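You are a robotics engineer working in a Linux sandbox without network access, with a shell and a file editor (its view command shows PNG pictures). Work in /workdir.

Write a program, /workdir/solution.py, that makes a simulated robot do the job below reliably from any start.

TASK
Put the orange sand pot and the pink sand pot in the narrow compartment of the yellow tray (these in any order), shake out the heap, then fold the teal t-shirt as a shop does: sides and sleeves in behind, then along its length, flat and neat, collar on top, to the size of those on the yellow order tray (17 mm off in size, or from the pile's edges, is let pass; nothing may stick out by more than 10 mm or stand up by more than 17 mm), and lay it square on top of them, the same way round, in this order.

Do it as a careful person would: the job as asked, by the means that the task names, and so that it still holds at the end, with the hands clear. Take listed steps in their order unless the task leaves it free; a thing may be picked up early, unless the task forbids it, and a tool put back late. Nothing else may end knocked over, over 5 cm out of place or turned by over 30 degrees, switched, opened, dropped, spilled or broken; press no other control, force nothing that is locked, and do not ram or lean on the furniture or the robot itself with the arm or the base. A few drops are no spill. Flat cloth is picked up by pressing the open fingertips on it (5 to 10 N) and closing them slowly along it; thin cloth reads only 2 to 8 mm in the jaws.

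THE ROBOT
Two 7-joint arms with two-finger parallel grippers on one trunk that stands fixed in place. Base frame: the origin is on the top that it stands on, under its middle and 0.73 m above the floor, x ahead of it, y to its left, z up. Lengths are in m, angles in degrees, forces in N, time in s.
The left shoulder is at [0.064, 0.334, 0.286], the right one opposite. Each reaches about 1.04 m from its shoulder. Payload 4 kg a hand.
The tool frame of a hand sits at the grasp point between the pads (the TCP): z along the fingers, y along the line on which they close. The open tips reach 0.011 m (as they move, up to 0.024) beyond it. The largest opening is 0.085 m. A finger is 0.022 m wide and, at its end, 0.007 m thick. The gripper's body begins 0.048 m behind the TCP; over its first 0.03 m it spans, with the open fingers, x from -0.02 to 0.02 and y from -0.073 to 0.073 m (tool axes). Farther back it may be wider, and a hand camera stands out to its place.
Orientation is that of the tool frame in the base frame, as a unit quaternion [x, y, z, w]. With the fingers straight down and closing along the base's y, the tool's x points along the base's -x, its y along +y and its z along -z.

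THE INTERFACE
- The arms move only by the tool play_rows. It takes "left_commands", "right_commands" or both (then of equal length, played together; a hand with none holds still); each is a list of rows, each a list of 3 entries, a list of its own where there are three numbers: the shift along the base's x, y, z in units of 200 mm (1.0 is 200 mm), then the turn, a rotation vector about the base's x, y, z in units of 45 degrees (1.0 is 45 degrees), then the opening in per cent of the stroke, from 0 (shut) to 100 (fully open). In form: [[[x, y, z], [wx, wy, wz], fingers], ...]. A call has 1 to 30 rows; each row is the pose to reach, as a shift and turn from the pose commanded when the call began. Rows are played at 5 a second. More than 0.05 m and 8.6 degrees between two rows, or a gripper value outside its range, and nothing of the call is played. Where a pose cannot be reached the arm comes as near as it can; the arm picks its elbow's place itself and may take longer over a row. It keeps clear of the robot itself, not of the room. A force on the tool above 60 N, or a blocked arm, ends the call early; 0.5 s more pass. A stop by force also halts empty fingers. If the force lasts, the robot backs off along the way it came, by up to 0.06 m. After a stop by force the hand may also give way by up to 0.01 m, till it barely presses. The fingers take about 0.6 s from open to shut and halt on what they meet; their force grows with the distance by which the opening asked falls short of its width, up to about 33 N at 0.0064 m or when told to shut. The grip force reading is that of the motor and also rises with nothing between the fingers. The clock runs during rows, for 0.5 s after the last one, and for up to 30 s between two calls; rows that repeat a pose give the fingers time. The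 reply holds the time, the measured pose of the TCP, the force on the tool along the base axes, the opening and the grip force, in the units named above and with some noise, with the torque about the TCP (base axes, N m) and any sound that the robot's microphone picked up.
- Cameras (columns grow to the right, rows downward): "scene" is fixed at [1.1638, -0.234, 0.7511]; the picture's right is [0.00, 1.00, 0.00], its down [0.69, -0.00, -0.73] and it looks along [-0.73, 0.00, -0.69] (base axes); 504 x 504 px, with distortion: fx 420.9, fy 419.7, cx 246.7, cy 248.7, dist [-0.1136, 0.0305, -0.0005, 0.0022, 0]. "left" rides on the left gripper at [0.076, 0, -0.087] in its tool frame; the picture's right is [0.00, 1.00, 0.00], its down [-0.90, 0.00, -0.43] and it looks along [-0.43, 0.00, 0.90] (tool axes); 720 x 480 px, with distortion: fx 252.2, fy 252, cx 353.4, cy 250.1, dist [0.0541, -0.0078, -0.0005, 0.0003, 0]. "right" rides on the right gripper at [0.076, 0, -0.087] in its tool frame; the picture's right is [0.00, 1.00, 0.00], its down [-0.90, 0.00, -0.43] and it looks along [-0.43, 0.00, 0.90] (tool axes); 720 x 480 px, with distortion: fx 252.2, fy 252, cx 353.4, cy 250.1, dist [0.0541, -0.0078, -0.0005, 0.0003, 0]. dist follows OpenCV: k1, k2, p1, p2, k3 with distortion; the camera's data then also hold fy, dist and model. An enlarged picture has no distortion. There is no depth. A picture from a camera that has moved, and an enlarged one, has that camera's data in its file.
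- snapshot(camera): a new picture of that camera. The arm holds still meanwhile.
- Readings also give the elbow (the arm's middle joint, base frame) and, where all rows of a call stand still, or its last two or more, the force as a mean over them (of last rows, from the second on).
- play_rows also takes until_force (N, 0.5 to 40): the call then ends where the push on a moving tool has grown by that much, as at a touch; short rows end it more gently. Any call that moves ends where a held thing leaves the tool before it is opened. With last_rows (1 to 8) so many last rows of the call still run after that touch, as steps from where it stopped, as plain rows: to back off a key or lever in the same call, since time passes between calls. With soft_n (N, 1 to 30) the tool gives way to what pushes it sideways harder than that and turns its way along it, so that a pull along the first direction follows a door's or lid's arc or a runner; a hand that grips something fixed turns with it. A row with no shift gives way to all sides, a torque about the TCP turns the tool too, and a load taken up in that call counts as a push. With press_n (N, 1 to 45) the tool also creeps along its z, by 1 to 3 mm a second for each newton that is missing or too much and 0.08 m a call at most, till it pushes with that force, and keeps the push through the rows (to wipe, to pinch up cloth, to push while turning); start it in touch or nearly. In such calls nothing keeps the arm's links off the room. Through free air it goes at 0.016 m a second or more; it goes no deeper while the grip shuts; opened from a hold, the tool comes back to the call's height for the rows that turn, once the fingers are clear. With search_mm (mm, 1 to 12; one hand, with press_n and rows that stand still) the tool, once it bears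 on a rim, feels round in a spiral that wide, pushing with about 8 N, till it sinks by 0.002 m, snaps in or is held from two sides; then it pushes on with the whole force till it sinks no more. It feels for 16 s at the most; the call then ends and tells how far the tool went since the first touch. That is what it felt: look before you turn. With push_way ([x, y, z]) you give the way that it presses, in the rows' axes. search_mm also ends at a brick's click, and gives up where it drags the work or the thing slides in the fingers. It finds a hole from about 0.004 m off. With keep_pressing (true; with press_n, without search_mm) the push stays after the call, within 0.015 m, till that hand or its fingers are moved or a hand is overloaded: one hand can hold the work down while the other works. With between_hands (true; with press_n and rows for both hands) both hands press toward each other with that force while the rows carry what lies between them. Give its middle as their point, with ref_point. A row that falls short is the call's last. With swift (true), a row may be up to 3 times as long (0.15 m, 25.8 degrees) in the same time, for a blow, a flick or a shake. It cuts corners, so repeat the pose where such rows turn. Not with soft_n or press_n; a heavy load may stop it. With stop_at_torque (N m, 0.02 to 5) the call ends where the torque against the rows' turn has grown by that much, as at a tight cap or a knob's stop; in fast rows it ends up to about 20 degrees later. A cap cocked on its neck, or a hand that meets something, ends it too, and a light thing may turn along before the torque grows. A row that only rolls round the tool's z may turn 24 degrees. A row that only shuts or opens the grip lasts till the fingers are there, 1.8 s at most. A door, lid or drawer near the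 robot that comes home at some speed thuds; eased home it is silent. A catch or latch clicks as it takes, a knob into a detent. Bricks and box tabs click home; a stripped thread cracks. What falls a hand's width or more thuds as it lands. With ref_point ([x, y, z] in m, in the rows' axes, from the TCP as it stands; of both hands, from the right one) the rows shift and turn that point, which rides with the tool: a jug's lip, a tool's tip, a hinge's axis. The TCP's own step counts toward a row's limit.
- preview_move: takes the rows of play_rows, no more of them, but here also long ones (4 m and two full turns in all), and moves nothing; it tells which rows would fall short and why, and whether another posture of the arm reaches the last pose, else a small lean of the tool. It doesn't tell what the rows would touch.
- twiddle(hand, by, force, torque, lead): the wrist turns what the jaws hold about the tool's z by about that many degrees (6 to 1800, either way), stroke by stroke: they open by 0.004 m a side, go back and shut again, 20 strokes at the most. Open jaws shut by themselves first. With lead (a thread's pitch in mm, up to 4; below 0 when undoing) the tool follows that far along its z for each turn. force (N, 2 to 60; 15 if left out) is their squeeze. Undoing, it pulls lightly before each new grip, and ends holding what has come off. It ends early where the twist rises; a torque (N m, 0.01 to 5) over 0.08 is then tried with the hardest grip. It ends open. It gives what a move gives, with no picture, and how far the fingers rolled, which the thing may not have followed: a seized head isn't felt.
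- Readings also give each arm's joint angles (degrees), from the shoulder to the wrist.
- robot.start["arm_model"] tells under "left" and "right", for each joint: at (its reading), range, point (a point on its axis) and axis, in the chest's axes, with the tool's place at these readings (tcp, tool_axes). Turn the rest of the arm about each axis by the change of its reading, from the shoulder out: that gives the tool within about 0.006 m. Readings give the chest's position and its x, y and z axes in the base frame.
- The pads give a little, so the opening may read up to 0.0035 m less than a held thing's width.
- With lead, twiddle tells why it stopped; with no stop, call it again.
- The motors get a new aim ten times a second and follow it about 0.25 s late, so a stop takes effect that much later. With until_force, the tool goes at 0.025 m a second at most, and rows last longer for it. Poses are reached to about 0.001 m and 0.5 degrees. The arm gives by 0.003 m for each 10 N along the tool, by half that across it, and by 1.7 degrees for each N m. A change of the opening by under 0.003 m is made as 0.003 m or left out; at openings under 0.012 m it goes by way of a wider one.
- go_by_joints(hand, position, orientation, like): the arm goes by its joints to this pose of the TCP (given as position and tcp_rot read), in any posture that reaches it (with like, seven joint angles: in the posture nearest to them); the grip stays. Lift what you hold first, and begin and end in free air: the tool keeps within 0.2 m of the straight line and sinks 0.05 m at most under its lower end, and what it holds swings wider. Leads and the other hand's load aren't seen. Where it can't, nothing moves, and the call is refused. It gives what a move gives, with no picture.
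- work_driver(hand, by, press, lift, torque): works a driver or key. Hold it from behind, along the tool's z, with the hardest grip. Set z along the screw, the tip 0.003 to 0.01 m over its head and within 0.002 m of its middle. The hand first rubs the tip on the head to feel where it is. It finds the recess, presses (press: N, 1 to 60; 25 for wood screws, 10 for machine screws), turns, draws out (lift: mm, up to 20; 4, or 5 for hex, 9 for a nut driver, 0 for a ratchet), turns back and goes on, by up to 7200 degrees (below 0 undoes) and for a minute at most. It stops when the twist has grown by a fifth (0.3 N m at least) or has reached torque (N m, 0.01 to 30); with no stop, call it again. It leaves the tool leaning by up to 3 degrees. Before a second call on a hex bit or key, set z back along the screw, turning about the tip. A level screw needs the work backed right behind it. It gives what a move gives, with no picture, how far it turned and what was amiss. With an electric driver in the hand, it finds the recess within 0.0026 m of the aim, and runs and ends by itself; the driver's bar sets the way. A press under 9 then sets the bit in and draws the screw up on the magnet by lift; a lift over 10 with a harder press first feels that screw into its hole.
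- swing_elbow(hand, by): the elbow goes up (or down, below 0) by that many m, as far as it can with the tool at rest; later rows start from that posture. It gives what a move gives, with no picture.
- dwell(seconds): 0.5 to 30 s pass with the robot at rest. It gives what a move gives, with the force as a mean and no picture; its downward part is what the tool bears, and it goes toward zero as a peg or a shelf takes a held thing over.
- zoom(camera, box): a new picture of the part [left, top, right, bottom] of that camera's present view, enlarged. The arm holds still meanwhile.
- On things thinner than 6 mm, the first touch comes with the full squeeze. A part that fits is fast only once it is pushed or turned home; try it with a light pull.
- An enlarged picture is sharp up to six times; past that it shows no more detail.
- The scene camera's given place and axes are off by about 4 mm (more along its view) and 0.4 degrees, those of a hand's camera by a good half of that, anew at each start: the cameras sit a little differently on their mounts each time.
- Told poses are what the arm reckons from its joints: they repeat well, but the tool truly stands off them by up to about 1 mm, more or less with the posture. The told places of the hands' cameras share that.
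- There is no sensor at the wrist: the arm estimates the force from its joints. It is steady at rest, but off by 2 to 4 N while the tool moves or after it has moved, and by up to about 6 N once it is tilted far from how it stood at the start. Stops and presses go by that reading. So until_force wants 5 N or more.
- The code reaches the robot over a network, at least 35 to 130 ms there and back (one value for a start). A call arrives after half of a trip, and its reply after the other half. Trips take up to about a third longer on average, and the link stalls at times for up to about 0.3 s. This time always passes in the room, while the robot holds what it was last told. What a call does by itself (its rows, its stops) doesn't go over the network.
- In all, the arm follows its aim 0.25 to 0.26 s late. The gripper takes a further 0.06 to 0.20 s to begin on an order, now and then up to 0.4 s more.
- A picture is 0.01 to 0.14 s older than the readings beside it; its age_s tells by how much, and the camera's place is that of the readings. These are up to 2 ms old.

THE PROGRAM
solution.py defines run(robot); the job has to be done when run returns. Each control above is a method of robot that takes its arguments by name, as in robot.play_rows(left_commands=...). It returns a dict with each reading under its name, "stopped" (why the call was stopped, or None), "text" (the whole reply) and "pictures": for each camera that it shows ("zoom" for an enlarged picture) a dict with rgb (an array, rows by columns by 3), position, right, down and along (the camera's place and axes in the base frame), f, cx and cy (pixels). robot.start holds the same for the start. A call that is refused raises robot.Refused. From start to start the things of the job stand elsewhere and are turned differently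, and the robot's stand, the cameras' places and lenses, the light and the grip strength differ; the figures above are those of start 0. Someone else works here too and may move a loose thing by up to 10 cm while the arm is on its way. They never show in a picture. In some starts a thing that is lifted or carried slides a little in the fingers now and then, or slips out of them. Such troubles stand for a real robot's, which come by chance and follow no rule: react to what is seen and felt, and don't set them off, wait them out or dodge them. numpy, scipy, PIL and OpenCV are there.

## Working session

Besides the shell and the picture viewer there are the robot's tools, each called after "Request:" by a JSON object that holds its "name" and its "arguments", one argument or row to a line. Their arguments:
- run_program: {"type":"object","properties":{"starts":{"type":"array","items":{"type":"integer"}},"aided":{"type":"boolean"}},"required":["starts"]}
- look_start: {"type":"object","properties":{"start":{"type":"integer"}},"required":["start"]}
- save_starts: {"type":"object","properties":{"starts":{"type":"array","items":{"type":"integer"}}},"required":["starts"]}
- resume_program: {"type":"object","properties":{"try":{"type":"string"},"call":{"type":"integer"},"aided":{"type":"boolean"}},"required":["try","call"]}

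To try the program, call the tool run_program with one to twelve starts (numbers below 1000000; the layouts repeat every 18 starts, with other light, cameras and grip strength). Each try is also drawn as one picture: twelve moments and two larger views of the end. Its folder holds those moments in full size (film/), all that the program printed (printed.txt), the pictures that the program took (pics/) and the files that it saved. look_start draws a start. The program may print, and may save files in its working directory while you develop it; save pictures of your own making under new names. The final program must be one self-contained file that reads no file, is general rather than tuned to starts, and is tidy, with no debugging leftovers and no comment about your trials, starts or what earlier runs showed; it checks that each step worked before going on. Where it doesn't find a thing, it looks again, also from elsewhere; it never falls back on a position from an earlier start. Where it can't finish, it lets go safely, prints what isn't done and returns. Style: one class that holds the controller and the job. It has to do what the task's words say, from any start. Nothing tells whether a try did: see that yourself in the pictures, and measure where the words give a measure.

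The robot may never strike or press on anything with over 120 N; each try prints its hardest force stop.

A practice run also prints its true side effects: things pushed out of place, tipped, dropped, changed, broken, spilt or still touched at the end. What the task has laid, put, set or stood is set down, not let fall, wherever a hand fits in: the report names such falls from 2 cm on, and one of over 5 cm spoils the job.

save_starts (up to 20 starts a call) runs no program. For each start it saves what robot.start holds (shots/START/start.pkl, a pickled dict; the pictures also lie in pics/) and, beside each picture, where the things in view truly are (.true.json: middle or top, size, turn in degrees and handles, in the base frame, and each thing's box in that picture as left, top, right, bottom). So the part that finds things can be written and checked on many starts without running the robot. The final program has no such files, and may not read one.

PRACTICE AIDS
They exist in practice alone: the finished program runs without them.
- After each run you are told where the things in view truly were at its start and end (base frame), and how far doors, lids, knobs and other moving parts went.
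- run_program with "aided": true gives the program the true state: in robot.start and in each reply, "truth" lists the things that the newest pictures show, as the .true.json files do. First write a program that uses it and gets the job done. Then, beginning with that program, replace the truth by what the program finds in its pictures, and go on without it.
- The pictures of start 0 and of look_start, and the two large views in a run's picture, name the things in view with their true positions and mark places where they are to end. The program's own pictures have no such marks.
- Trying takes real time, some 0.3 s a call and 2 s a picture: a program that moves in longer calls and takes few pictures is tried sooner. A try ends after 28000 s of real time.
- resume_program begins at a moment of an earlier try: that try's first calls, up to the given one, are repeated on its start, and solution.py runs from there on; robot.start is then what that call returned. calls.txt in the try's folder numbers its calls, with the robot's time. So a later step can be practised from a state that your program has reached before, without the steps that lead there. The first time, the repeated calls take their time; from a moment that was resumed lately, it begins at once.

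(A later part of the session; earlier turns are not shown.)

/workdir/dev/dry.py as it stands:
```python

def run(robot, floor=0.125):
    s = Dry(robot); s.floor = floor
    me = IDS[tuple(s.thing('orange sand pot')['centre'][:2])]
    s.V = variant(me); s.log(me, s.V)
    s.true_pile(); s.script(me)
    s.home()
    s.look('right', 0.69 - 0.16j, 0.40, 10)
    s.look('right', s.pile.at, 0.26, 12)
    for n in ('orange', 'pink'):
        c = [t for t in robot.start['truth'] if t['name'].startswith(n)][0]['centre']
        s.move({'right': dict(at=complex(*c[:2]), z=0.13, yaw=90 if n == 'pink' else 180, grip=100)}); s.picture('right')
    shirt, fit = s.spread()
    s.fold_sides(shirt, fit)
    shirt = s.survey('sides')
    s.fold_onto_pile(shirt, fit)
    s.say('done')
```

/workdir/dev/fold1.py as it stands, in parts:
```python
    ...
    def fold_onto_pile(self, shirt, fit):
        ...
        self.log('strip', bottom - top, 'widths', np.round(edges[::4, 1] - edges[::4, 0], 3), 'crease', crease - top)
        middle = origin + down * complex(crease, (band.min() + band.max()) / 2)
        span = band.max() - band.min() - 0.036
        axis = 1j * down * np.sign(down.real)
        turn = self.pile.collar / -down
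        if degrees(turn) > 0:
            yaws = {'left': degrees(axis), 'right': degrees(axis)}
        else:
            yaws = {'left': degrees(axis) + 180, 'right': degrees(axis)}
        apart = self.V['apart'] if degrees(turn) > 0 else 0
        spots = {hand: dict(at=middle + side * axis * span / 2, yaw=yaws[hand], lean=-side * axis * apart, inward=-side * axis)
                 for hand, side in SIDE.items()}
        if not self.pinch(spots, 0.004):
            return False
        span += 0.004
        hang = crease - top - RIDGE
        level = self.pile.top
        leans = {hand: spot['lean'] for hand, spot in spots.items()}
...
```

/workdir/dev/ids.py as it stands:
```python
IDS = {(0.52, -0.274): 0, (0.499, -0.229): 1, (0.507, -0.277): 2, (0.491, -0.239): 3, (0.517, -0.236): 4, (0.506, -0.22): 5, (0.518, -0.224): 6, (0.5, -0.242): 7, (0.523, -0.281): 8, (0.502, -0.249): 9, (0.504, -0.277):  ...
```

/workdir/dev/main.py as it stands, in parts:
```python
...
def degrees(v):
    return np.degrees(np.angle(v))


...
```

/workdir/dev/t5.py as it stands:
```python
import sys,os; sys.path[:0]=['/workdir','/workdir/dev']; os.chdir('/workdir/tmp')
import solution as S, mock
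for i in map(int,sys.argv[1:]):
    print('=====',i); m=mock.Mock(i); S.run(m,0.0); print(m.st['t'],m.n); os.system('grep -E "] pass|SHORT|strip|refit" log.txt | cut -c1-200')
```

```bash
cd /workdir/dev; python3 - <<'E'
s=open('fold1.py').read()
s=s.replace("yaws = {'left': degrees(axis) + 180, 'right': degrees(axis)}","yaws = {'left': degrees(axis) + 180, 'right': degrees(axis) + 180}")
s=s.replace("apart = self.V['apart'] if degrees(turn) > 0 else 0","apart = self.V['apart']")
open('fold1.py','w').write(s)
E
cat main.py fold1.py ids.py devx.py dry.py > ../solution.py;python3 t5.py 2 3 6 7 10 11 2>&1 | sed 's/np.complex128//g; s/array//g' | grep "==\|!!" | cut -c1-230
```

```text
===== 2
  !! 83 ['fold_onto_pile'] {'arms': (0.007, (17, 23), ([0.79, 0.08, 0.38]), ([0.68, 0.03, 0.39]))}
  !! 85 ['fold_onto_pile'] {'arms': (0.008, (17, 23), ([0.79, 0.06, 0.37]), ([0.68, 0.01, 0.38]))}
  !! 87 ['fold_onto_pile', 'release'] {'arms': (0.02, (27, 23), ([ 0.76, -0.16,  0.15]), ([ 0.65, -0.23,  0.16]))}
===== 3
  !! 93 ['fold_onto_pile'] {'arms': (0.015, (16, 23), ([0.76, 0.05, 0.39]), ([ 0.64, -0.01,  0.39]))}
  !! 95 ['fold_onto_pile'] {'arms': (0.016, (16, 23), ([0.76, 0.04, 0.38]), ([ 0.64, -0.02,  0.38]))}
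  !! 97 ['fold_onto_pile', 'release'] {'arms': (0.024, (27, 23), ([ 0.74, -0.18,  0.15]), ([ 0.62, -0.27,  0.16]))}
===== 6
  !! 83 ['fold_onto_pile'] {'arms': (0.017, (16, 23), ([0.79, 0.08, 0.38]), ([0.68, 0.01, 0.39]))}
  !! 85 ['fold_onto_pile'] {'arms': (0.018, (16, 23), ([0.79, 0.07, 0.37]), ([ 0.68, -0.  ,  0.38]))}
  !! 87 ['fold_onto_pile', 'release'] {'arms': (0.025, (27, 23), ([ 0.79, -0.15,  0.14]), ([ 0.68, -0.25,  0.16]))}
===== 7
===== 10
===== 11
  !! 93 ['fold_onto_pile'] {'arms': (0.012, (16, 23), ([0.77, 0.05, 0.39]), ([ 0.65, -0.  ,  0.39]))}
  !! 95 ['fold_onto_pile'] {'arms': (0.013, (16, 23), ([0.77, 0.04, 0.38]), ([ 0.65, -0.02,  0.38]))}
  !! 97 ['fold_onto_pile', 'release'] {'arms': (0.022, (27, 23), ([ 0.74, -0.18,  0.15]), ([ 0.62, -0.26,  0.16]))}
```

```bash
cd /workdir/dev && ls -la && wc -l *.py && cat main.py
```

```text
total 136
drwxr-xr-x 3 agent agent  4096 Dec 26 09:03 .
drwxr-xr-x 8 agent agent  4096 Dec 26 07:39 ..
-rw-r--r-- 1 agent agent  6686 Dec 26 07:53 base.py
-rw-r--r-- 1 agent agent  6937 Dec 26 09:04 devx.py
-rw-r--r-- 1 agent agent   675 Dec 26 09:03 dry.py
-rw-r--r-- 1 agent agent  1263 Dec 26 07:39 e1.py
-rw-r--r-- 1 agent agent  1106 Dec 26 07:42 e2.py
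-rw-r--r-- 1 agent agent  1224 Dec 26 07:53 e3.py
-rw-r--r-- 1 agent agent 10701 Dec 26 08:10 e4.py
-rw-r--r-- 1 agent agent  6619 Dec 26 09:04 fold1.py
-rw-r--r-- 1 agent agent  1641 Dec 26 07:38 geo.py
-rw-r--r-- 1 agent agent   367 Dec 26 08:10 ids.py
-rw-r--r-- 1 agent agent 26992 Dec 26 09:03 main.py
-rw-r--r-- 1 agent agent  4205 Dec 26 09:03 mock.py
-rw-r--r-- 1 agent agent   545 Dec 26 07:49 mont.py
-rw-r--r-- 1 agent agent   524 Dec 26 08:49 o1.py
-rw-r--r-- 1 agent agent  4187 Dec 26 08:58 per.py
-rw-r--r-- 1 agent agent   718 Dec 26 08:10 t4.py
-rw-r--r-- 1 agent agent   285 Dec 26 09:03 t5.py
-rw-r--r-- 1 agent agent  1168 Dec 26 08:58 tp.py
drwxr-xr-x 2 agent agent  4096 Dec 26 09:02 v1
  136 base.py
  120 devx.py
   17 dry.py
   28 e1.py
   23 e2.py
   30 e3.py
  203 e4.py
  125 fold1.py
   33 geo.py
    1 ids.py
  523 main.py
   63 mock.py
    9 mont.py
   11 o1.py
   83 per.py
   16 t4.py
    4 t5.py
   20 tp.py
 1445 total
"""Put the sand pots away, shake out the t-shirt, fold it and lay it on the pile.

Places on the table are complex numbers x + iy in the base frame. Places on the shirt are
complex too: the way down from the collar + i times the way across from its middle.
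A hand's pose is [place of the fingertips, their height, yaw, lean, opening].
"""
from types import SimpleNamespace

import cv2
import numpy as np
from scipy.spatial.transform import Rotation

SIDE = {'left': 1, 'right': -1}
OTHER = {'left': 'right', 'right': 'left'}
SHOULDER = {'left': 0.064 + 0.334j, 'right': 0.064 - 0.334j}
SHOULDER_Z, UPPER_ARM, FOREARM, HAND, TIP = 0.286, 0.421, 0.314, 0.3335, 0.024
ELBOW_UP = {'left': [20, 10, 0, 95, 0, 75, 70], 'right': [0, 13, 0, 93, 0, 75, -80]}
POSE_KEYS = ('at', 'z', 'yaw', 'lean', 'grip')

HALF_OUTLINE = np.array([0.012, 0.010 + 0.025j, 0.054j, 0.012 + 0.064j, 0.048 + 0.138j, 0.085 + 0.200j,
                         0.126 + 0.249j, 0.198 + 0.200j, 0.186 + 0.162j, 0.437 + 0.158j])
OUTLINE = np.r_[HALF_OUTLINE, HALF_OUTLINE[:0:-1].conj()]
SLEEVE_TIP, HEM_CORNER = HALF_OUTLINE[6], HALF_OUTLINE[9]
LENGTH = HEM_CORNER.real

CELL, MAP_CORNER, MAP_SHAPE = 0.002, -0.02 - 0.50j, (520, 500)
PINCH = 40
RIDGE = PINCH / 100 * 0.085 / 2


class Failed(Exception):
    """A step could not be done."""


def unit(v):
    return v / (np.abs(v) + 1e-12)


def degrees(v):
    return np.degrees(np.angle(v))


def cells(places, cell=CELL):
    q = (np.asarray(places) - MAP_CORNER) / cell
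    return np.stack([q.imag, q.real], -1)


def places(pixels):
    pixels = np.asarray(pixels, float).reshape(-1, 2)
    return MAP_CORNER + (pixels[:, 1] + 1j * pixels[:, 0]) * CELL


def disc(radius):
    return cv2.getStructuringElement(cv2.MORPH_ELLIPSE, (2 * radius + 1, 2 * radius + 1))


class Job:
    def __init__(self, robot):
        self.robot = robot
        self.now = robot.start
        self.grip = {hand: 100.0 for hand in SIDE}
        self.tray = None
        self.pile = None

    # ---------------------------------------------------------------- moving

    @staticmethod
    def rotation(yaw, lean):
        swing = Rotation.from_rotvec(np.radians([lean.imag, -lean.real, 0]))
        return swing * Rotation.from_euler('z', yaw.real, degrees=True) * Rotation.from_quat([0, 1, 0, 0])

    def tool(self, pose):
        turn = self.rotation(pose[2], pose[3])
        return np.array([pose[0].real, pose[0].imag, pose[1].real]) - turn.apply([0, 0, TIP]), turn

    def pose(self, hand):
        turn = Rotation.from_quat(self.now[hand + '_tcp_rot'])
        x, y, z = turn.apply([0, 0, 1])
        tip = np.array(self.now[hand + '_position']) + TIP * np.array([x, y, z])
        at = complex(tip[0], tip[1])
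        lean = unit(complex(x, y)) * np.degrees(np.arccos(np.clip(-z, -1, 1)))
        yaw = -np.degrees((self.rotation(0, lean).inv() * turn).as_rotvec()[2])
        bearing = degrees(at - SHOULDER[hand])
        return np.array([at, tip[2], (yaw - bearing) % 360 + bearing, lean, self.grip[hand]])

    def holds(self, *hands):
        return all(0.0008 < self.now[hand + '_finger_gap'] < 0.02 for hand in hands)

    @staticmethod
    def within_reach(hand, pose):
        """The pose, leant as little as the arm needs to get there."""
        at, z, lean = pose[0], pose[1].real, pose[3]
        leans = lean + unit(at - SHOULDER[hand]) * np.array(sorted(np.arange(-45, 90, 0.5), key=abs))
        tilt = np.radians(np.abs(leans))
        sideways = unit(leans) * np.sin(tilt)
        wrist = at - HAND * sideways - SHOULDER[hand]
        rise = z + HAND * np.cos(tilt) - SHOULDER_Z
        span = np.hypot(np.abs(wrist), rise)
        slope = np.arctan2(rise, np.abs(wrist)) - np.arccos(
            np.clip((FOREARM ** 2 + span ** 2 - UPPER_ARM ** 2) / (2 * FOREARM * span), -1, 1))
        bend = np.cos(slope) * (sideways / unit(wrist)).real - np.sin(slope) * np.cos(tilt)
        fine = (span > 0.254) & (span < 0.712) & (bend > np.cos(np.radians(109)))
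        return np.array([at, z, pose[2], leans[np.argmax(fine)], pose[4]])

    def rows_between(self, start, end, step, turn):
        count = max(1, int(max(abs(end[hand][0] - start[hand][0]) for hand in end) / step))
        while count < 150:
            rows = {hand: [start[hand] + (end[hand] - start[hand]) * k / count for k in range(count + 1)] for hand in end}
            rows = {hand: [r[0]] + [self.within_reach(hand, p) for p in r[1:-1]] + [r[-1]] for hand, r in rows.items()}
            tools = [[self.tool(p) for p in r] for r in rows.values()]
            if all(np.linalg.norm(b[0] - a[0]) <= step and np.degrees((b[1] * a[1].inv()).magnitude()) <= turn
                   for t in tools for a, b in zip(t, t[1:])):
                return {hand: r[1:] for hand, r in rows.items()}
            count += 1 + count // 12
        raise Failed('there is no smooth way for the arms')

    def move(self, *legs, step=0.047, rest=0, **options):
        """Play legs of the form {hand: {pose key: value}} in one go. True if the hands got there."""
        hands = [hand for hand in SIDE if any(hand in leg for leg in legs)]
        turn = 8.0
        if options.get('swift'):
            step, turn = 0.14, 24.0
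        poses = {hand: self.pose(hand) for hand in hands}
        tracks = {hand: [pose] for hand, pose in poses.items()}
        for leg in legs:
            goals = {}
            for hand in hands:
                wish = leg.get(hand, {})
                goal = np.array([wish.get(key, value) for key, value in zip(POSE_KEYS, poses[hand])], complex)
                if 'at' in wish:
                    goal[3] = wish.get('lean', 0)
                goals[hand] = self.within_reach(hand, goal) if 'at' in wish or 'z' in wish else goal
            for hand, rows in self.rows_between(poses, goals, leg.get('step', step), turn).items():
                tracks[hand] += rows
            poses = goals
        tracks = {hand: track + track[-1:] * rest for hand, track in tracks.items()}
        for first in range(0, len(tracks[hands[0]]) - 1, 30):
            commands = {hand + '_commands': self.commands(track[first:first + 31]) for hand, track in tracks.items()}
            self.now = self.robot.play_rows(**commands, **options)
            self.grip.update({hand: commands[hand + '_commands'][-1][2] for hand in hands})
            if self.now['stopped']:
                return False
        return all(np.linalg.norm((self.pose(hand) - poses[hand])[:2]) < 0.012 for hand in hands)

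    def commands(self, track):
        origin, facing = self.tool(track[0])
        rows, last = [], np.zeros(3)
        for pose in track[1:]:
            place, turn = self.tool(pose)
            short = (turn * facing.inv()).as_rotvec()
            long = short * (1 - 2 * np.pi / max(np.linalg.norm(short), 1e-9))
            last = min(short, long, key=lambda v: np.linalg.norm(v - last))
            rows.append([((place - origin) / 0.2).tolist(), (np.degrees(last) / 45).tolist(),
                         float(np.clip(pose[4].real, 0, 100))])
        return rows

    def home(self):
        for hand in ('right', 'left'):
            self.now = self.robot.go_by_joints(hand=hand, position=[0.45, SIDE[hand] * 0.27, 0.32],
                                               orientation=self.rotation(90, 0).as_quat().tolist(), like=ELBOW_UP[hand])

    @staticmethod
    def aside(hand):
        return {hand: dict(at=0.40 + 0.34j * SIDE[hand], z=0.2)}

    @staticmethod
    def yaw_margin(hand, at, yaw):
        """Degrees that the wrist can still turn either way."""
        return 175 - abs(yaw - degrees(at - SHOULDER[hand]) - 180)

    def yaw_for(self, hand, at, closing):
        return max((degrees(closing) + 90 + 180 * k for k in (-1, 0, 1, 2)), key=lambda yaw: self.yaw_margin(hand, at, yaw))

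    @staticmethod
    def share(a, b):
        """Give two places to the hands so that the arms stay farthest apart."""
        def room(pair):
            arms = [SHOULDER[hand] + (at - SHOULDER[hand]) * np.linspace(0, 1, 25) for hand, at in zip(SIDE, pair)]
            return np.abs(arms[0][:, None] - arms[1]).min()
        return ('left', 'right') if room((a, b)) > room((b, a)) else ('right', 'left')

    def pair(self, middle, axis, z, **more):
        return {hand: dict(at=middle + side * axis / 2, z=z, **{k: v[hand] for k, v in more.items()})
                for hand, side in SIDE.items()}

    def swing(self, middle, axis, z, yaws, leans=None, start=None):
        """Legs that take both hands to middle +- axis / 2, turning them about each other."""
        start = start or {hand: dict(zip(POSE_KEYS, self.pose(hand))) for hand in SIDE}
        left, right = start['left'], start['right']
        middle0, axis0 = (left['at'] + right['at']) / 2, left['at'] - right['at']
        change = np.log(axis / axis0)
        leans = leans or {hand: 0 for hand in SIDE}
        return [self.pair(middle0 + f * (middle - middle0), axis0 * np.exp(f * change), left['z'] + f * (z - left['z']),
                          yaw={hand: (1 - f) * start[hand]['yaw'] + f * yaws[hand] for hand in SIDE},
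                          lean={hand: (1 - f) * start[hand].get('lean', 0) + f * leans[hand] for hand in SIDE})
                for f in np.linspace(0, 1, 2 + int(abs(change.imag) / 0.26))[1:]]

    @staticmethod
    def laying_curve(length):
        """(way on, height) pairs along which cloth that hangs this far down lies down just taut."""
        heights = length * np.array([0.93, 0.8, 0.55, 0.28, 0.08])
        lying = (length - heights) / 1.6
        return [(0.0, length)] + list(zip(lying * (1 + 0.6 * np.arccosh(1 + heights / (0.6 * lying))), heights))

    # ---------------------------------------------------------------- seeing

    def look(self, hand, at, height=0.43, lean=0.0):
        """A picture of the table round a place, free of the fingers."""
        tilt = np.radians(lean)
        camera = 0.076 * np.cos(tilt) - 0.111 * np.sin(tilt)
        middle = (height + 0.111) * (np.tan(tilt + 0.337) + np.tan(tilt - 0.576)) / 2
        leg = {hand: dict(at=at - camera - middle, z=height, yaw=180, lean=lean, grip=100)}
        if not self.holds(OTHER[hand]):
            leg.update(self.aside(OTHER[hand]))
        self.move(leg, rest=1)
        return self.picture(hand)

    def picture(self, hand):
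        camera = self.robot.start['pictures'][hand]
        f, cx, cy = camera['f'], camera['cx'], camera['cy']
        top, bottom = max(0, int(cy - f)), int(cy + 0.12 * f)
        half = 0.75 * (bottom - top)
        return self.robot.zoom(camera=hand, box=[int(cx - half), top, int(cx + half), bottom])['pictures']['zoom']

    @staticmethod
    def sample(picture, points):
        """The colours in which an enlarged picture shows a grid of points; black where it doesn't."""
        rays = points - picture['position']
        depth = np.maximum(rays @ picture['along'], 1e-3)
        columns = picture['cx'] + picture['f'] * (rays @ picture['right']) / depth
        rows = picture['cy'] + picture['f'] * (rays @ picture['down']) / depth
        rgb = cv2.GaussianBlur(np.asarray(picture['rgb'], np.float32), (0, 0), 0.8)
        return cv2.remap(rgb, columns.astype(np.float32), rows.astype(np.float32), cv2.INTER_LINEAR)

    def top_view(self, picture, z):
        x, y = np.mgrid[:MAP_SHAPE[0], :MAP_SHAPE[1]] * CELL
        return self.sample(picture, np.stack([x + MAP_CORNER.real, y + MAP_CORNER.imag, np.full(MAP_SHAPE, z)], -1))

    @staticmethod
    def teal(view):
        red, green, blue = cv2.split(view)
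        return ((green > 1.15 * red) & (green > 0.78 * blue) & (green > 18)).astype(np.uint8)

    @staticmethod
    def largest(mask):
        """The largest patch of a mask, with its holes filled."""
        contours = cv2.findContours(mask, cv2.RETR_EXTERNAL, cv2.CHAIN_APPROX_NONE)[0]
        patch = np.zeros_like(mask)
        return cv2.drawContours(patch, [max(contours, key=cv2.contourArea)], -1, 1, -1) if contours else patch

    @staticmethod
    def paint(canvas, polygon, value, cell=CELL):
        return cv2.fillPoly(canvas, [np.round(cells(polygon, cell) * 16).astype(np.int32)], value, shift=4)

    @staticmethod
    def unfolded(fit, points):
        """Table places of points on the shirt. A fit is [x, y, turn] + [fold's normal, its offset, x, y near it]."""
        return complex(fit[0], fit[1]) + (points - LENGTH / 2) * np.exp(1j * fit[2])

    @staticmethod
    def past_fold(fit, points):
        return ((points - complex(fit[5], fit[6])) / np.exp(1j * fit[3])).real - fit[4]

    def mirrored(self, fit, points):
        return points - 2 * np.exp(1j * fit[3]) * self.past_fold(fit, points)

    def silhouette(self, fit, shape, cell):
        flat = self.unfolded(fit, OUTLINE)
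        canvas = self.paint(np.zeros(shape, np.uint8), flat, 1, cell)
        if len(fit) > 3:
            self.paint(canvas, self.mirrored(fit, flat), 1, cell)
            beyond = complex(fit[5], fit[6]) + np.exp(1j * fit[3]) * (fit[4] + np.array([-1j, 1j, 1 + 1j, 1 - 1j]))
            self.paint(canvas, beyond, 0, cell)
        return canvas

    def fit_outline(self, mask, seen):
        """The best (overlap, fit) of the shirt's outline lying flat, and of it with one fold."""
        small, seen = mask[::2, ::2].copy(), seen[::2, ::2].copy()
        area = cv2.countNonZero(small)

        def overlap(fit):
            drawn = self.silhouette(fit, small.shape, 2 * CELL)
            both, total, shown = (cv2.countNonZero(m) for m in (drawn & small, drawn, drawn & seen))
            return both / (area - both + shown + 0.3 * (total - shown))

        def refine(fit):
            fit, best = np.array(fit), overlap(fit)
            axes = np.eye(len(fit))[:5] * np.array([1, 1, 5, 5, 1, 0, 0])[:len(fit)]
            ways = list(axes) + [a + sign * b for i, a in enumerate(axes) for b in axes[:i] for sign in (1, -1)]
            for step in (0.012, 0.005, 0.002):
                before = 0
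                while best > before:
                    before = best
                    for way in ways:
                        for trial in (fit + step * way, fit - step * way):
                            score = overlap(trial)
                            if score > best:
                                fit, best = trial, score
            return best, fit

        def best_of(seeds, count):
            return max(map(refine, sorted(seeds, key=overlap)[-count:]), key=lambda result: result[0])

        pixels = cv2.findNonZero(mask)
        points = places(pixels)[::7]
        middle, turns = points.mean(), np.radians(np.arange(0, 360, 10))
        hull = places(cv2.approxPolyDP(cv2.convexHull(pixels), 5, True))
        seeds = []
        for a, b in sorted(zip(hull, np.roll(hull, 1)), key=lambda edge: -abs(edge[0] - edge[1]))[:4]:
            near, normal = (a + b) / 2, 1j * unit(a - b)
            normal *= np.sign(((near - middle) / normal).real)
            local, found = (points - near) / normal, []
            for turn in turns:
                shape = (OUTLINE - LENGTH / 2) * np.exp(1j * turn) / normal
                for along in (local.imag.min() - shape.imag.min(), local.imag.max() - shape.imag.max()):
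                    for back in (0, 0.03):
                        at = near + normal * complex(local.real.min() - shape.real.min() - back, along)
                        found.append([at.real, at.imag, turn, np.angle(normal), -0.008, near.real, near.imag])
            seeds += sorted(found, key=overlap)[-4:]
        return best_of([[middle.real, middle.imag, turn] for turn in turns], 4), best_of(seeds, 9)

    def shirt_in(self, picture):
        view = self.top_view(picture, 0.005)
        seen = (view.sum(-1) > 10).astype(np.uint8)
        if self.pile:
            corners = np.array([1 + 1j, 1 - 1j, -1 - 1j, -1 + 1j])
            size = self.pile.size / 2 + 0.012 + 0.012j
            self.paint(seen, self.pile.at + self.pile.collar * (corners.real * size.real + 1j * corners.imag * size.imag), 0)
            shifted = self.pile.at + unit(self.pile.at - complex(*picture['position'][:2])) * 0.04
            self.paint(seen, shifted + self.pile.collar * (corners.real * size.real + 1j * corners.imag * size.imag), 0)
        teal = self.teal(view) & seen
        mask = cv2.morphologyEx(self.largest(cv2.morphologyEx(teal, cv2.MORPH_CLOSE, disc(2))), cv2.MORPH_OPEN, disc(1))
        if mask.sum() * CELL ** 2 < 0.008:
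            return None
        printed = cv2.erode(mask, disc(3)) & (1 - teal)
        return SimpleNamespace(view=view, mask=mask, seen=seen, points=places(cv2.findNonZero(mask)), printed=printed,
                               face_up=printed.sum() * CELL ** 2 > 0.002)

    def see_shirt(self, hand='right', at=0.36 + 0j):
        """Find the shirt on the table, looking again from elsewhere until all of it is in view."""
        others = [0.36 - 0.17j, 0.36 + 0.12j, 0.55 + 0.05j]
        shirt = None
        while others:
            shirt = self.shirt_in(self.look(hand, at)) or shirt
            if shirt is None:
                at = others.pop(0)
                continue
            cut = cv2.dilate(shirt.mask, disc(2)) & (shirt.view.sum(-1) <= 10)
            if cut.sum() < 30 or len(others) < 3:
                break
            others.pop()
            at += 0.07 * unit(places(cv2.findNonZero(cut)).mean() - at)
        if shirt is None:
            raise Failed('the t-shirt is nowhere to be seen')
        return shirt

    def print_faces_ahead(self):
        """Whether the shirt that hangs between the hands shows its print to the scene camera."""
        camera = self.robot.start['pictures']['scene']
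        middle = (self.pose('left') + self.pose('right')) / 2
        z, y = np.mgrid[middle[1].real:0.03:-CELL, -0.2:0.2:CELL]
        points = np.stack([np.full(z.shape, middle[0].real), y + middle[0].imag, z], -1)
        picture = self.robot.zoom(camera='scene', box=[0, 0, camera['rgb'].shape[1], camera['rgb'].shape[0]])
        view = self.sample(picture['pictures']['zoom'], points)
        teal = self.teal(view)
        self.hanging = view
        return (cv2.erode(self.largest(teal), disc(2)) & (1 - teal)).sum() * CELL ** 2 > 0.001

    # ---------------------------------------------------------------- cloth

    def pinch(self, spots, floor=0.0):
        """Pinch up cloth. spots: {hand: {at, yaw, ...}}. True if every hand holds some."""
        for attempt in range(3):
            spots = {hand: {**spot, 'at': spot['at'] + (0.007 * spot.get('inward', 0) if attempt else 0)}
                     for hand, spot in spots.items()}
            above = {hand: dict(spot, z=floor + (0.05 if attempt else 0.11), grip=PINCH + 8 * attempt) for hand, spot in spots.items()}
            if not (self.move(above) or self.move(above)):
                return False
            self.move({hand: dict(spot, z=floor + 0.005) for hand, spot in spots.items()})
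            self.move({hand: {} for hand in spots}, rest=2, press_n=7)
            self.move({hand: dict(grip=0) for hand in spots}, press_n=7)
            spots = {hand: spot for hand, spot in spots.items() if not self.holds(hand)}
            if not spots:
                return True
        return False

    def release(self, *hands):
        self.move({hand: dict(grip=PINCH) for hand in hands})
        poses = {hand: self.pose(hand) for hand in hands}
        self.move({hand: dict(at=p[0] - 0.09 * unit(p[3]) * np.sin(np.radians(abs(p[3]))), z=p[1] + 0.09, lean=p[3])
                   for hand, p in poses.items()})

    @staticmethod
    def tip_spot(shirt, tip):
        """Where to pinch a tip of the cloth, and the way inward from there."""
        inward = unit(shirt.points[np.abs(shirt.points - tip) < 0.06].mean() - tip)
        return dict(at=shirt.points[np.abs(shirt.points - tip - 0.026 * inward) < 0.016].mean(), inward=inward)

    def trail(self, hand):
        """Lift what one hand holds, and draw it out across the table. Gives the spot at its other end."""
        way = 1j * SIDE[hand]
        start = 0.37 - 0.25 * way
        self.move({**self.aside(OTHER[hand]), hand: dict(at=(self.pose(hand)[0] + 0.37) / 2, z=0.28)},
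                  {hand: dict(at=start, z=0.53)})
        self.move(*[{hand: dict(at=start + (on + 0.03) * way, z=z)} for on, z in self.laying_curve(0.49)],
                  {hand: dict(at=start + 0.53 * way, z=0.015)})
        if not self.holds(hand):
            return None
        shirt = self.see_shirt(OTHER[hand], 0.36 - 0.08 * way)
        spot = self.tip_spot(shirt, shirt.points[np.argmax(np.abs(shirt.points - self.pose(hand)[0]))])
        return dict(spot, yaw=self.yaw_for(OTHER[hand], spot['at'], spot['inward']))

    def shake_out(self, shirt, trails):
        """Take the heap by a tip, draw it out, take its other end too, shake it and lay it down."""
        points = shirt.points[(shirt.points.real > 0.16) & (shirt.points.real < 0.62)]
        spot = self.tip_spot(shirt, points[np.argmax(np.abs(points - shirt.points.mean()) + 0.2 * points.real)])
        hand = 'left' if 0.27 < abs(spot['at'] - SHOULDER['left']) < 0.66 else 'right'
        self.move(self.aside(OTHER[hand]))
        if not self.pinch({hand: dict(spot, yaw=self.yaw_for(hand, spot['at'], spot['inward']))}):
            return
        for left in reversed(range(trails)):
            spot = self.trail(hand)
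            if spot is None or not self.pinch({OTHER[hand]: spot}):
                return
            if left:
                self.release(hand)
                hand = OTHER[hand]
        span = min(abs(self.pose('left')[0] - self.pose('right')[0]), 0.47)
        yaws = {hand: self.pose(hand)[2] for hand in SIDE}
        self.move(*self.swing(0.46, 1j * span, 0.40, yaws))
        self.move(*[self.pair(0.46 + ahead, 1j * span, z) for ahead, z in [(0.03, 0.46), (0.03, 0.46), (0, 0.38), (0, 0.38)] * 2],
                  swift=True)
        if self.holds(*SIDE):
            self.lay(0.26, -1, span, 0.32, slip=0.04)

    def lay(self, end, way, span, length, slip=0.02, clear=0.025, leans=None):
        """Lay what hangs from both hands on the table, drawing it along x until the hands are at end."""
        touch = end - way * (length + slip)
        self.move(self.pair(touch - way * 1.5 * clear, 1j * span, length + clear), rest=2)
        curve = self.laying_curve(length)
        legs = [self.pair(touch + way * (on + slip * min(1, 3 * on / length)), 1j * span, z) for on, z in curve]
        self.move(*legs, self.pair(end, 1j * span, 0.006, lean=leans or {hand: 0 for hand in SIDE}), step=0.04)

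    def grab_spot(self, shirt, fit, point, inward, inset, corner):
        """Where a point of the outline lies, if it can be pinched there alone; else None."""
        flat = self.unfolded(fit, np.array([point, point + inward * inset]))
        if len(fit) > 3:
            other = self.mirrored(fit, flat)
            layers = cv2.pointPolygonTest(cells(self.unfolded(fit, OUTLINE)).astype(np.float32), cells(other[1]).tolist(), True)
            if layers * CELL > -0.02:
                return None
            if self.past_fold(fit, flat[1]) > 0:
                flat = other
        inward = unit(flat[1] - flat[0])
        local = (shirt.points - flat[0]) / inward
        near = local[np.abs(local) < 0.06] if corner else local[(np.abs(local.imag) < 0.008) & (np.abs(local.real) < 0.05)]
        if len(near) < 10 or abs(near.real.min()) > 0.04:
            return None
        edge = near[near.real < near.real.min() + 0.004].mean()
        return dict(at=flat[0] + inward * (edge + inset - 0.002), inward=inward)

    def edge_spots(self, shirt, fit, edge):
        """The two spots by which to hang the shirt from its hem or its shoulders, or None."""
        if edge == 'hem':
            point, inward, inset = HEM_CORNER, unit(-1 - 1j), 0.024
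        else:
            across = self.V['across']
            point, inward, inset = complex(np.interp(across, HALF_OUTLINE.imag[3:7], HALF_OUTLINE.real[3:7]), across), unit(1 - 0.45j), 0.018
        spots = [self.grab_spot(shirt, fit, p, i, inset, edge == 'hem')
                 for p, i in ((point, inward), (np.conj(point), np.conj(inward)))]
        if None in spots:
            return None
        span = 2 * (point + inward * inset).imag
        return spots, span

    def hang_and_lay(self, spots, span, edge):
        """Hang the shirt from two spots and lay it down along x, face up."""
        spots = dict(zip(self.share(spots[0]['at'], spots[1]['at']), spots))
        axis = spots['left']['at'] - spots['right']['at']
        turn, yaws = degrees(1j / axis), {}
        for hand, spot in spots.items():
            closing = spot['inward'] if edge == 'hem' or self.V['perp'] else 1j * spot['inward']
            square = 1j * axis if edge == 'hem' or self.V['perp'] else axis
            twist = (degrees(square / closing) + 90) % 180 - 90
            ends = [x + 0.5j * span * SIDE[hand] for x in (0.15, 0.65)]
            spot['yaw'] = max((degrees(closing) + 90 + 180 * k for k in (-1, 0, 1, 2)), key=lambda yaw: min(
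                [self.yaw_margin(hand, spot['at'], yaw)] + [self.yaw_margin(hand, at, yaw + turn + twist) for at in ends]))
            yaws[hand] = spot['yaw'] + turn + twist
        if not self.pinch(spots):
            return
        span -= 2 * RIDGE * (0.6 if edge == 'hem' else 0 if self.V['perp'] else 0.9)
        held = 0.022 if edge == 'hem' else 0.055
        length = LENGTH - held
        self.move(*self.swing(0.40, 1j * span, length + 0.04, yaws), rest=1)
        if not self.holds(*SIDE):
            return
        if self.print_faces_ahead():
            self.lay(self.near + held - 0.01j, -1, span, length)
        else:
            self.lay(self.near + LENGTH - held - 0.035j, 1, span, length, slip=0.0, clear=0.015)

    def spread(self):
        """Work the shirt until it lies open and face up along x. Gives its fit."""
        last, passes = None, 0
        for attempt in range(self.V['rounds']):
            shirt = self.see_shirt()
            (flatness, flat), (score, folded) = self.fit_outline(shirt.mask, shirt.seen)
            self.note(shirt, flatness, flat, score, folded)
            if passes >= self.V['passes'] and flatness > 0.8 and shirt.face_up and abs(np.sin(flat[2])) < 0.3:
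                return shirt, flat
            fit = flat if flatness > max(0.75, score - 0.05) else folded if score > 0.84 else None
            choice = None
            for edge in sorted(('shoulders', 'hem'), key=lambda e: e == last) if fit is not None else ():
                choice = self.edge_spots(shirt, fit, edge)
                if choice:
                    self.hang_and_lay(*choice, edge)
                    last, passes = edge, passes + 1
                    break
            if not choice:
                self.shake_out(shirt, self.V['trails'])
                last = None
            self.release(*SIDE)
        raise Failed('the t-shirt would not lie open')
```

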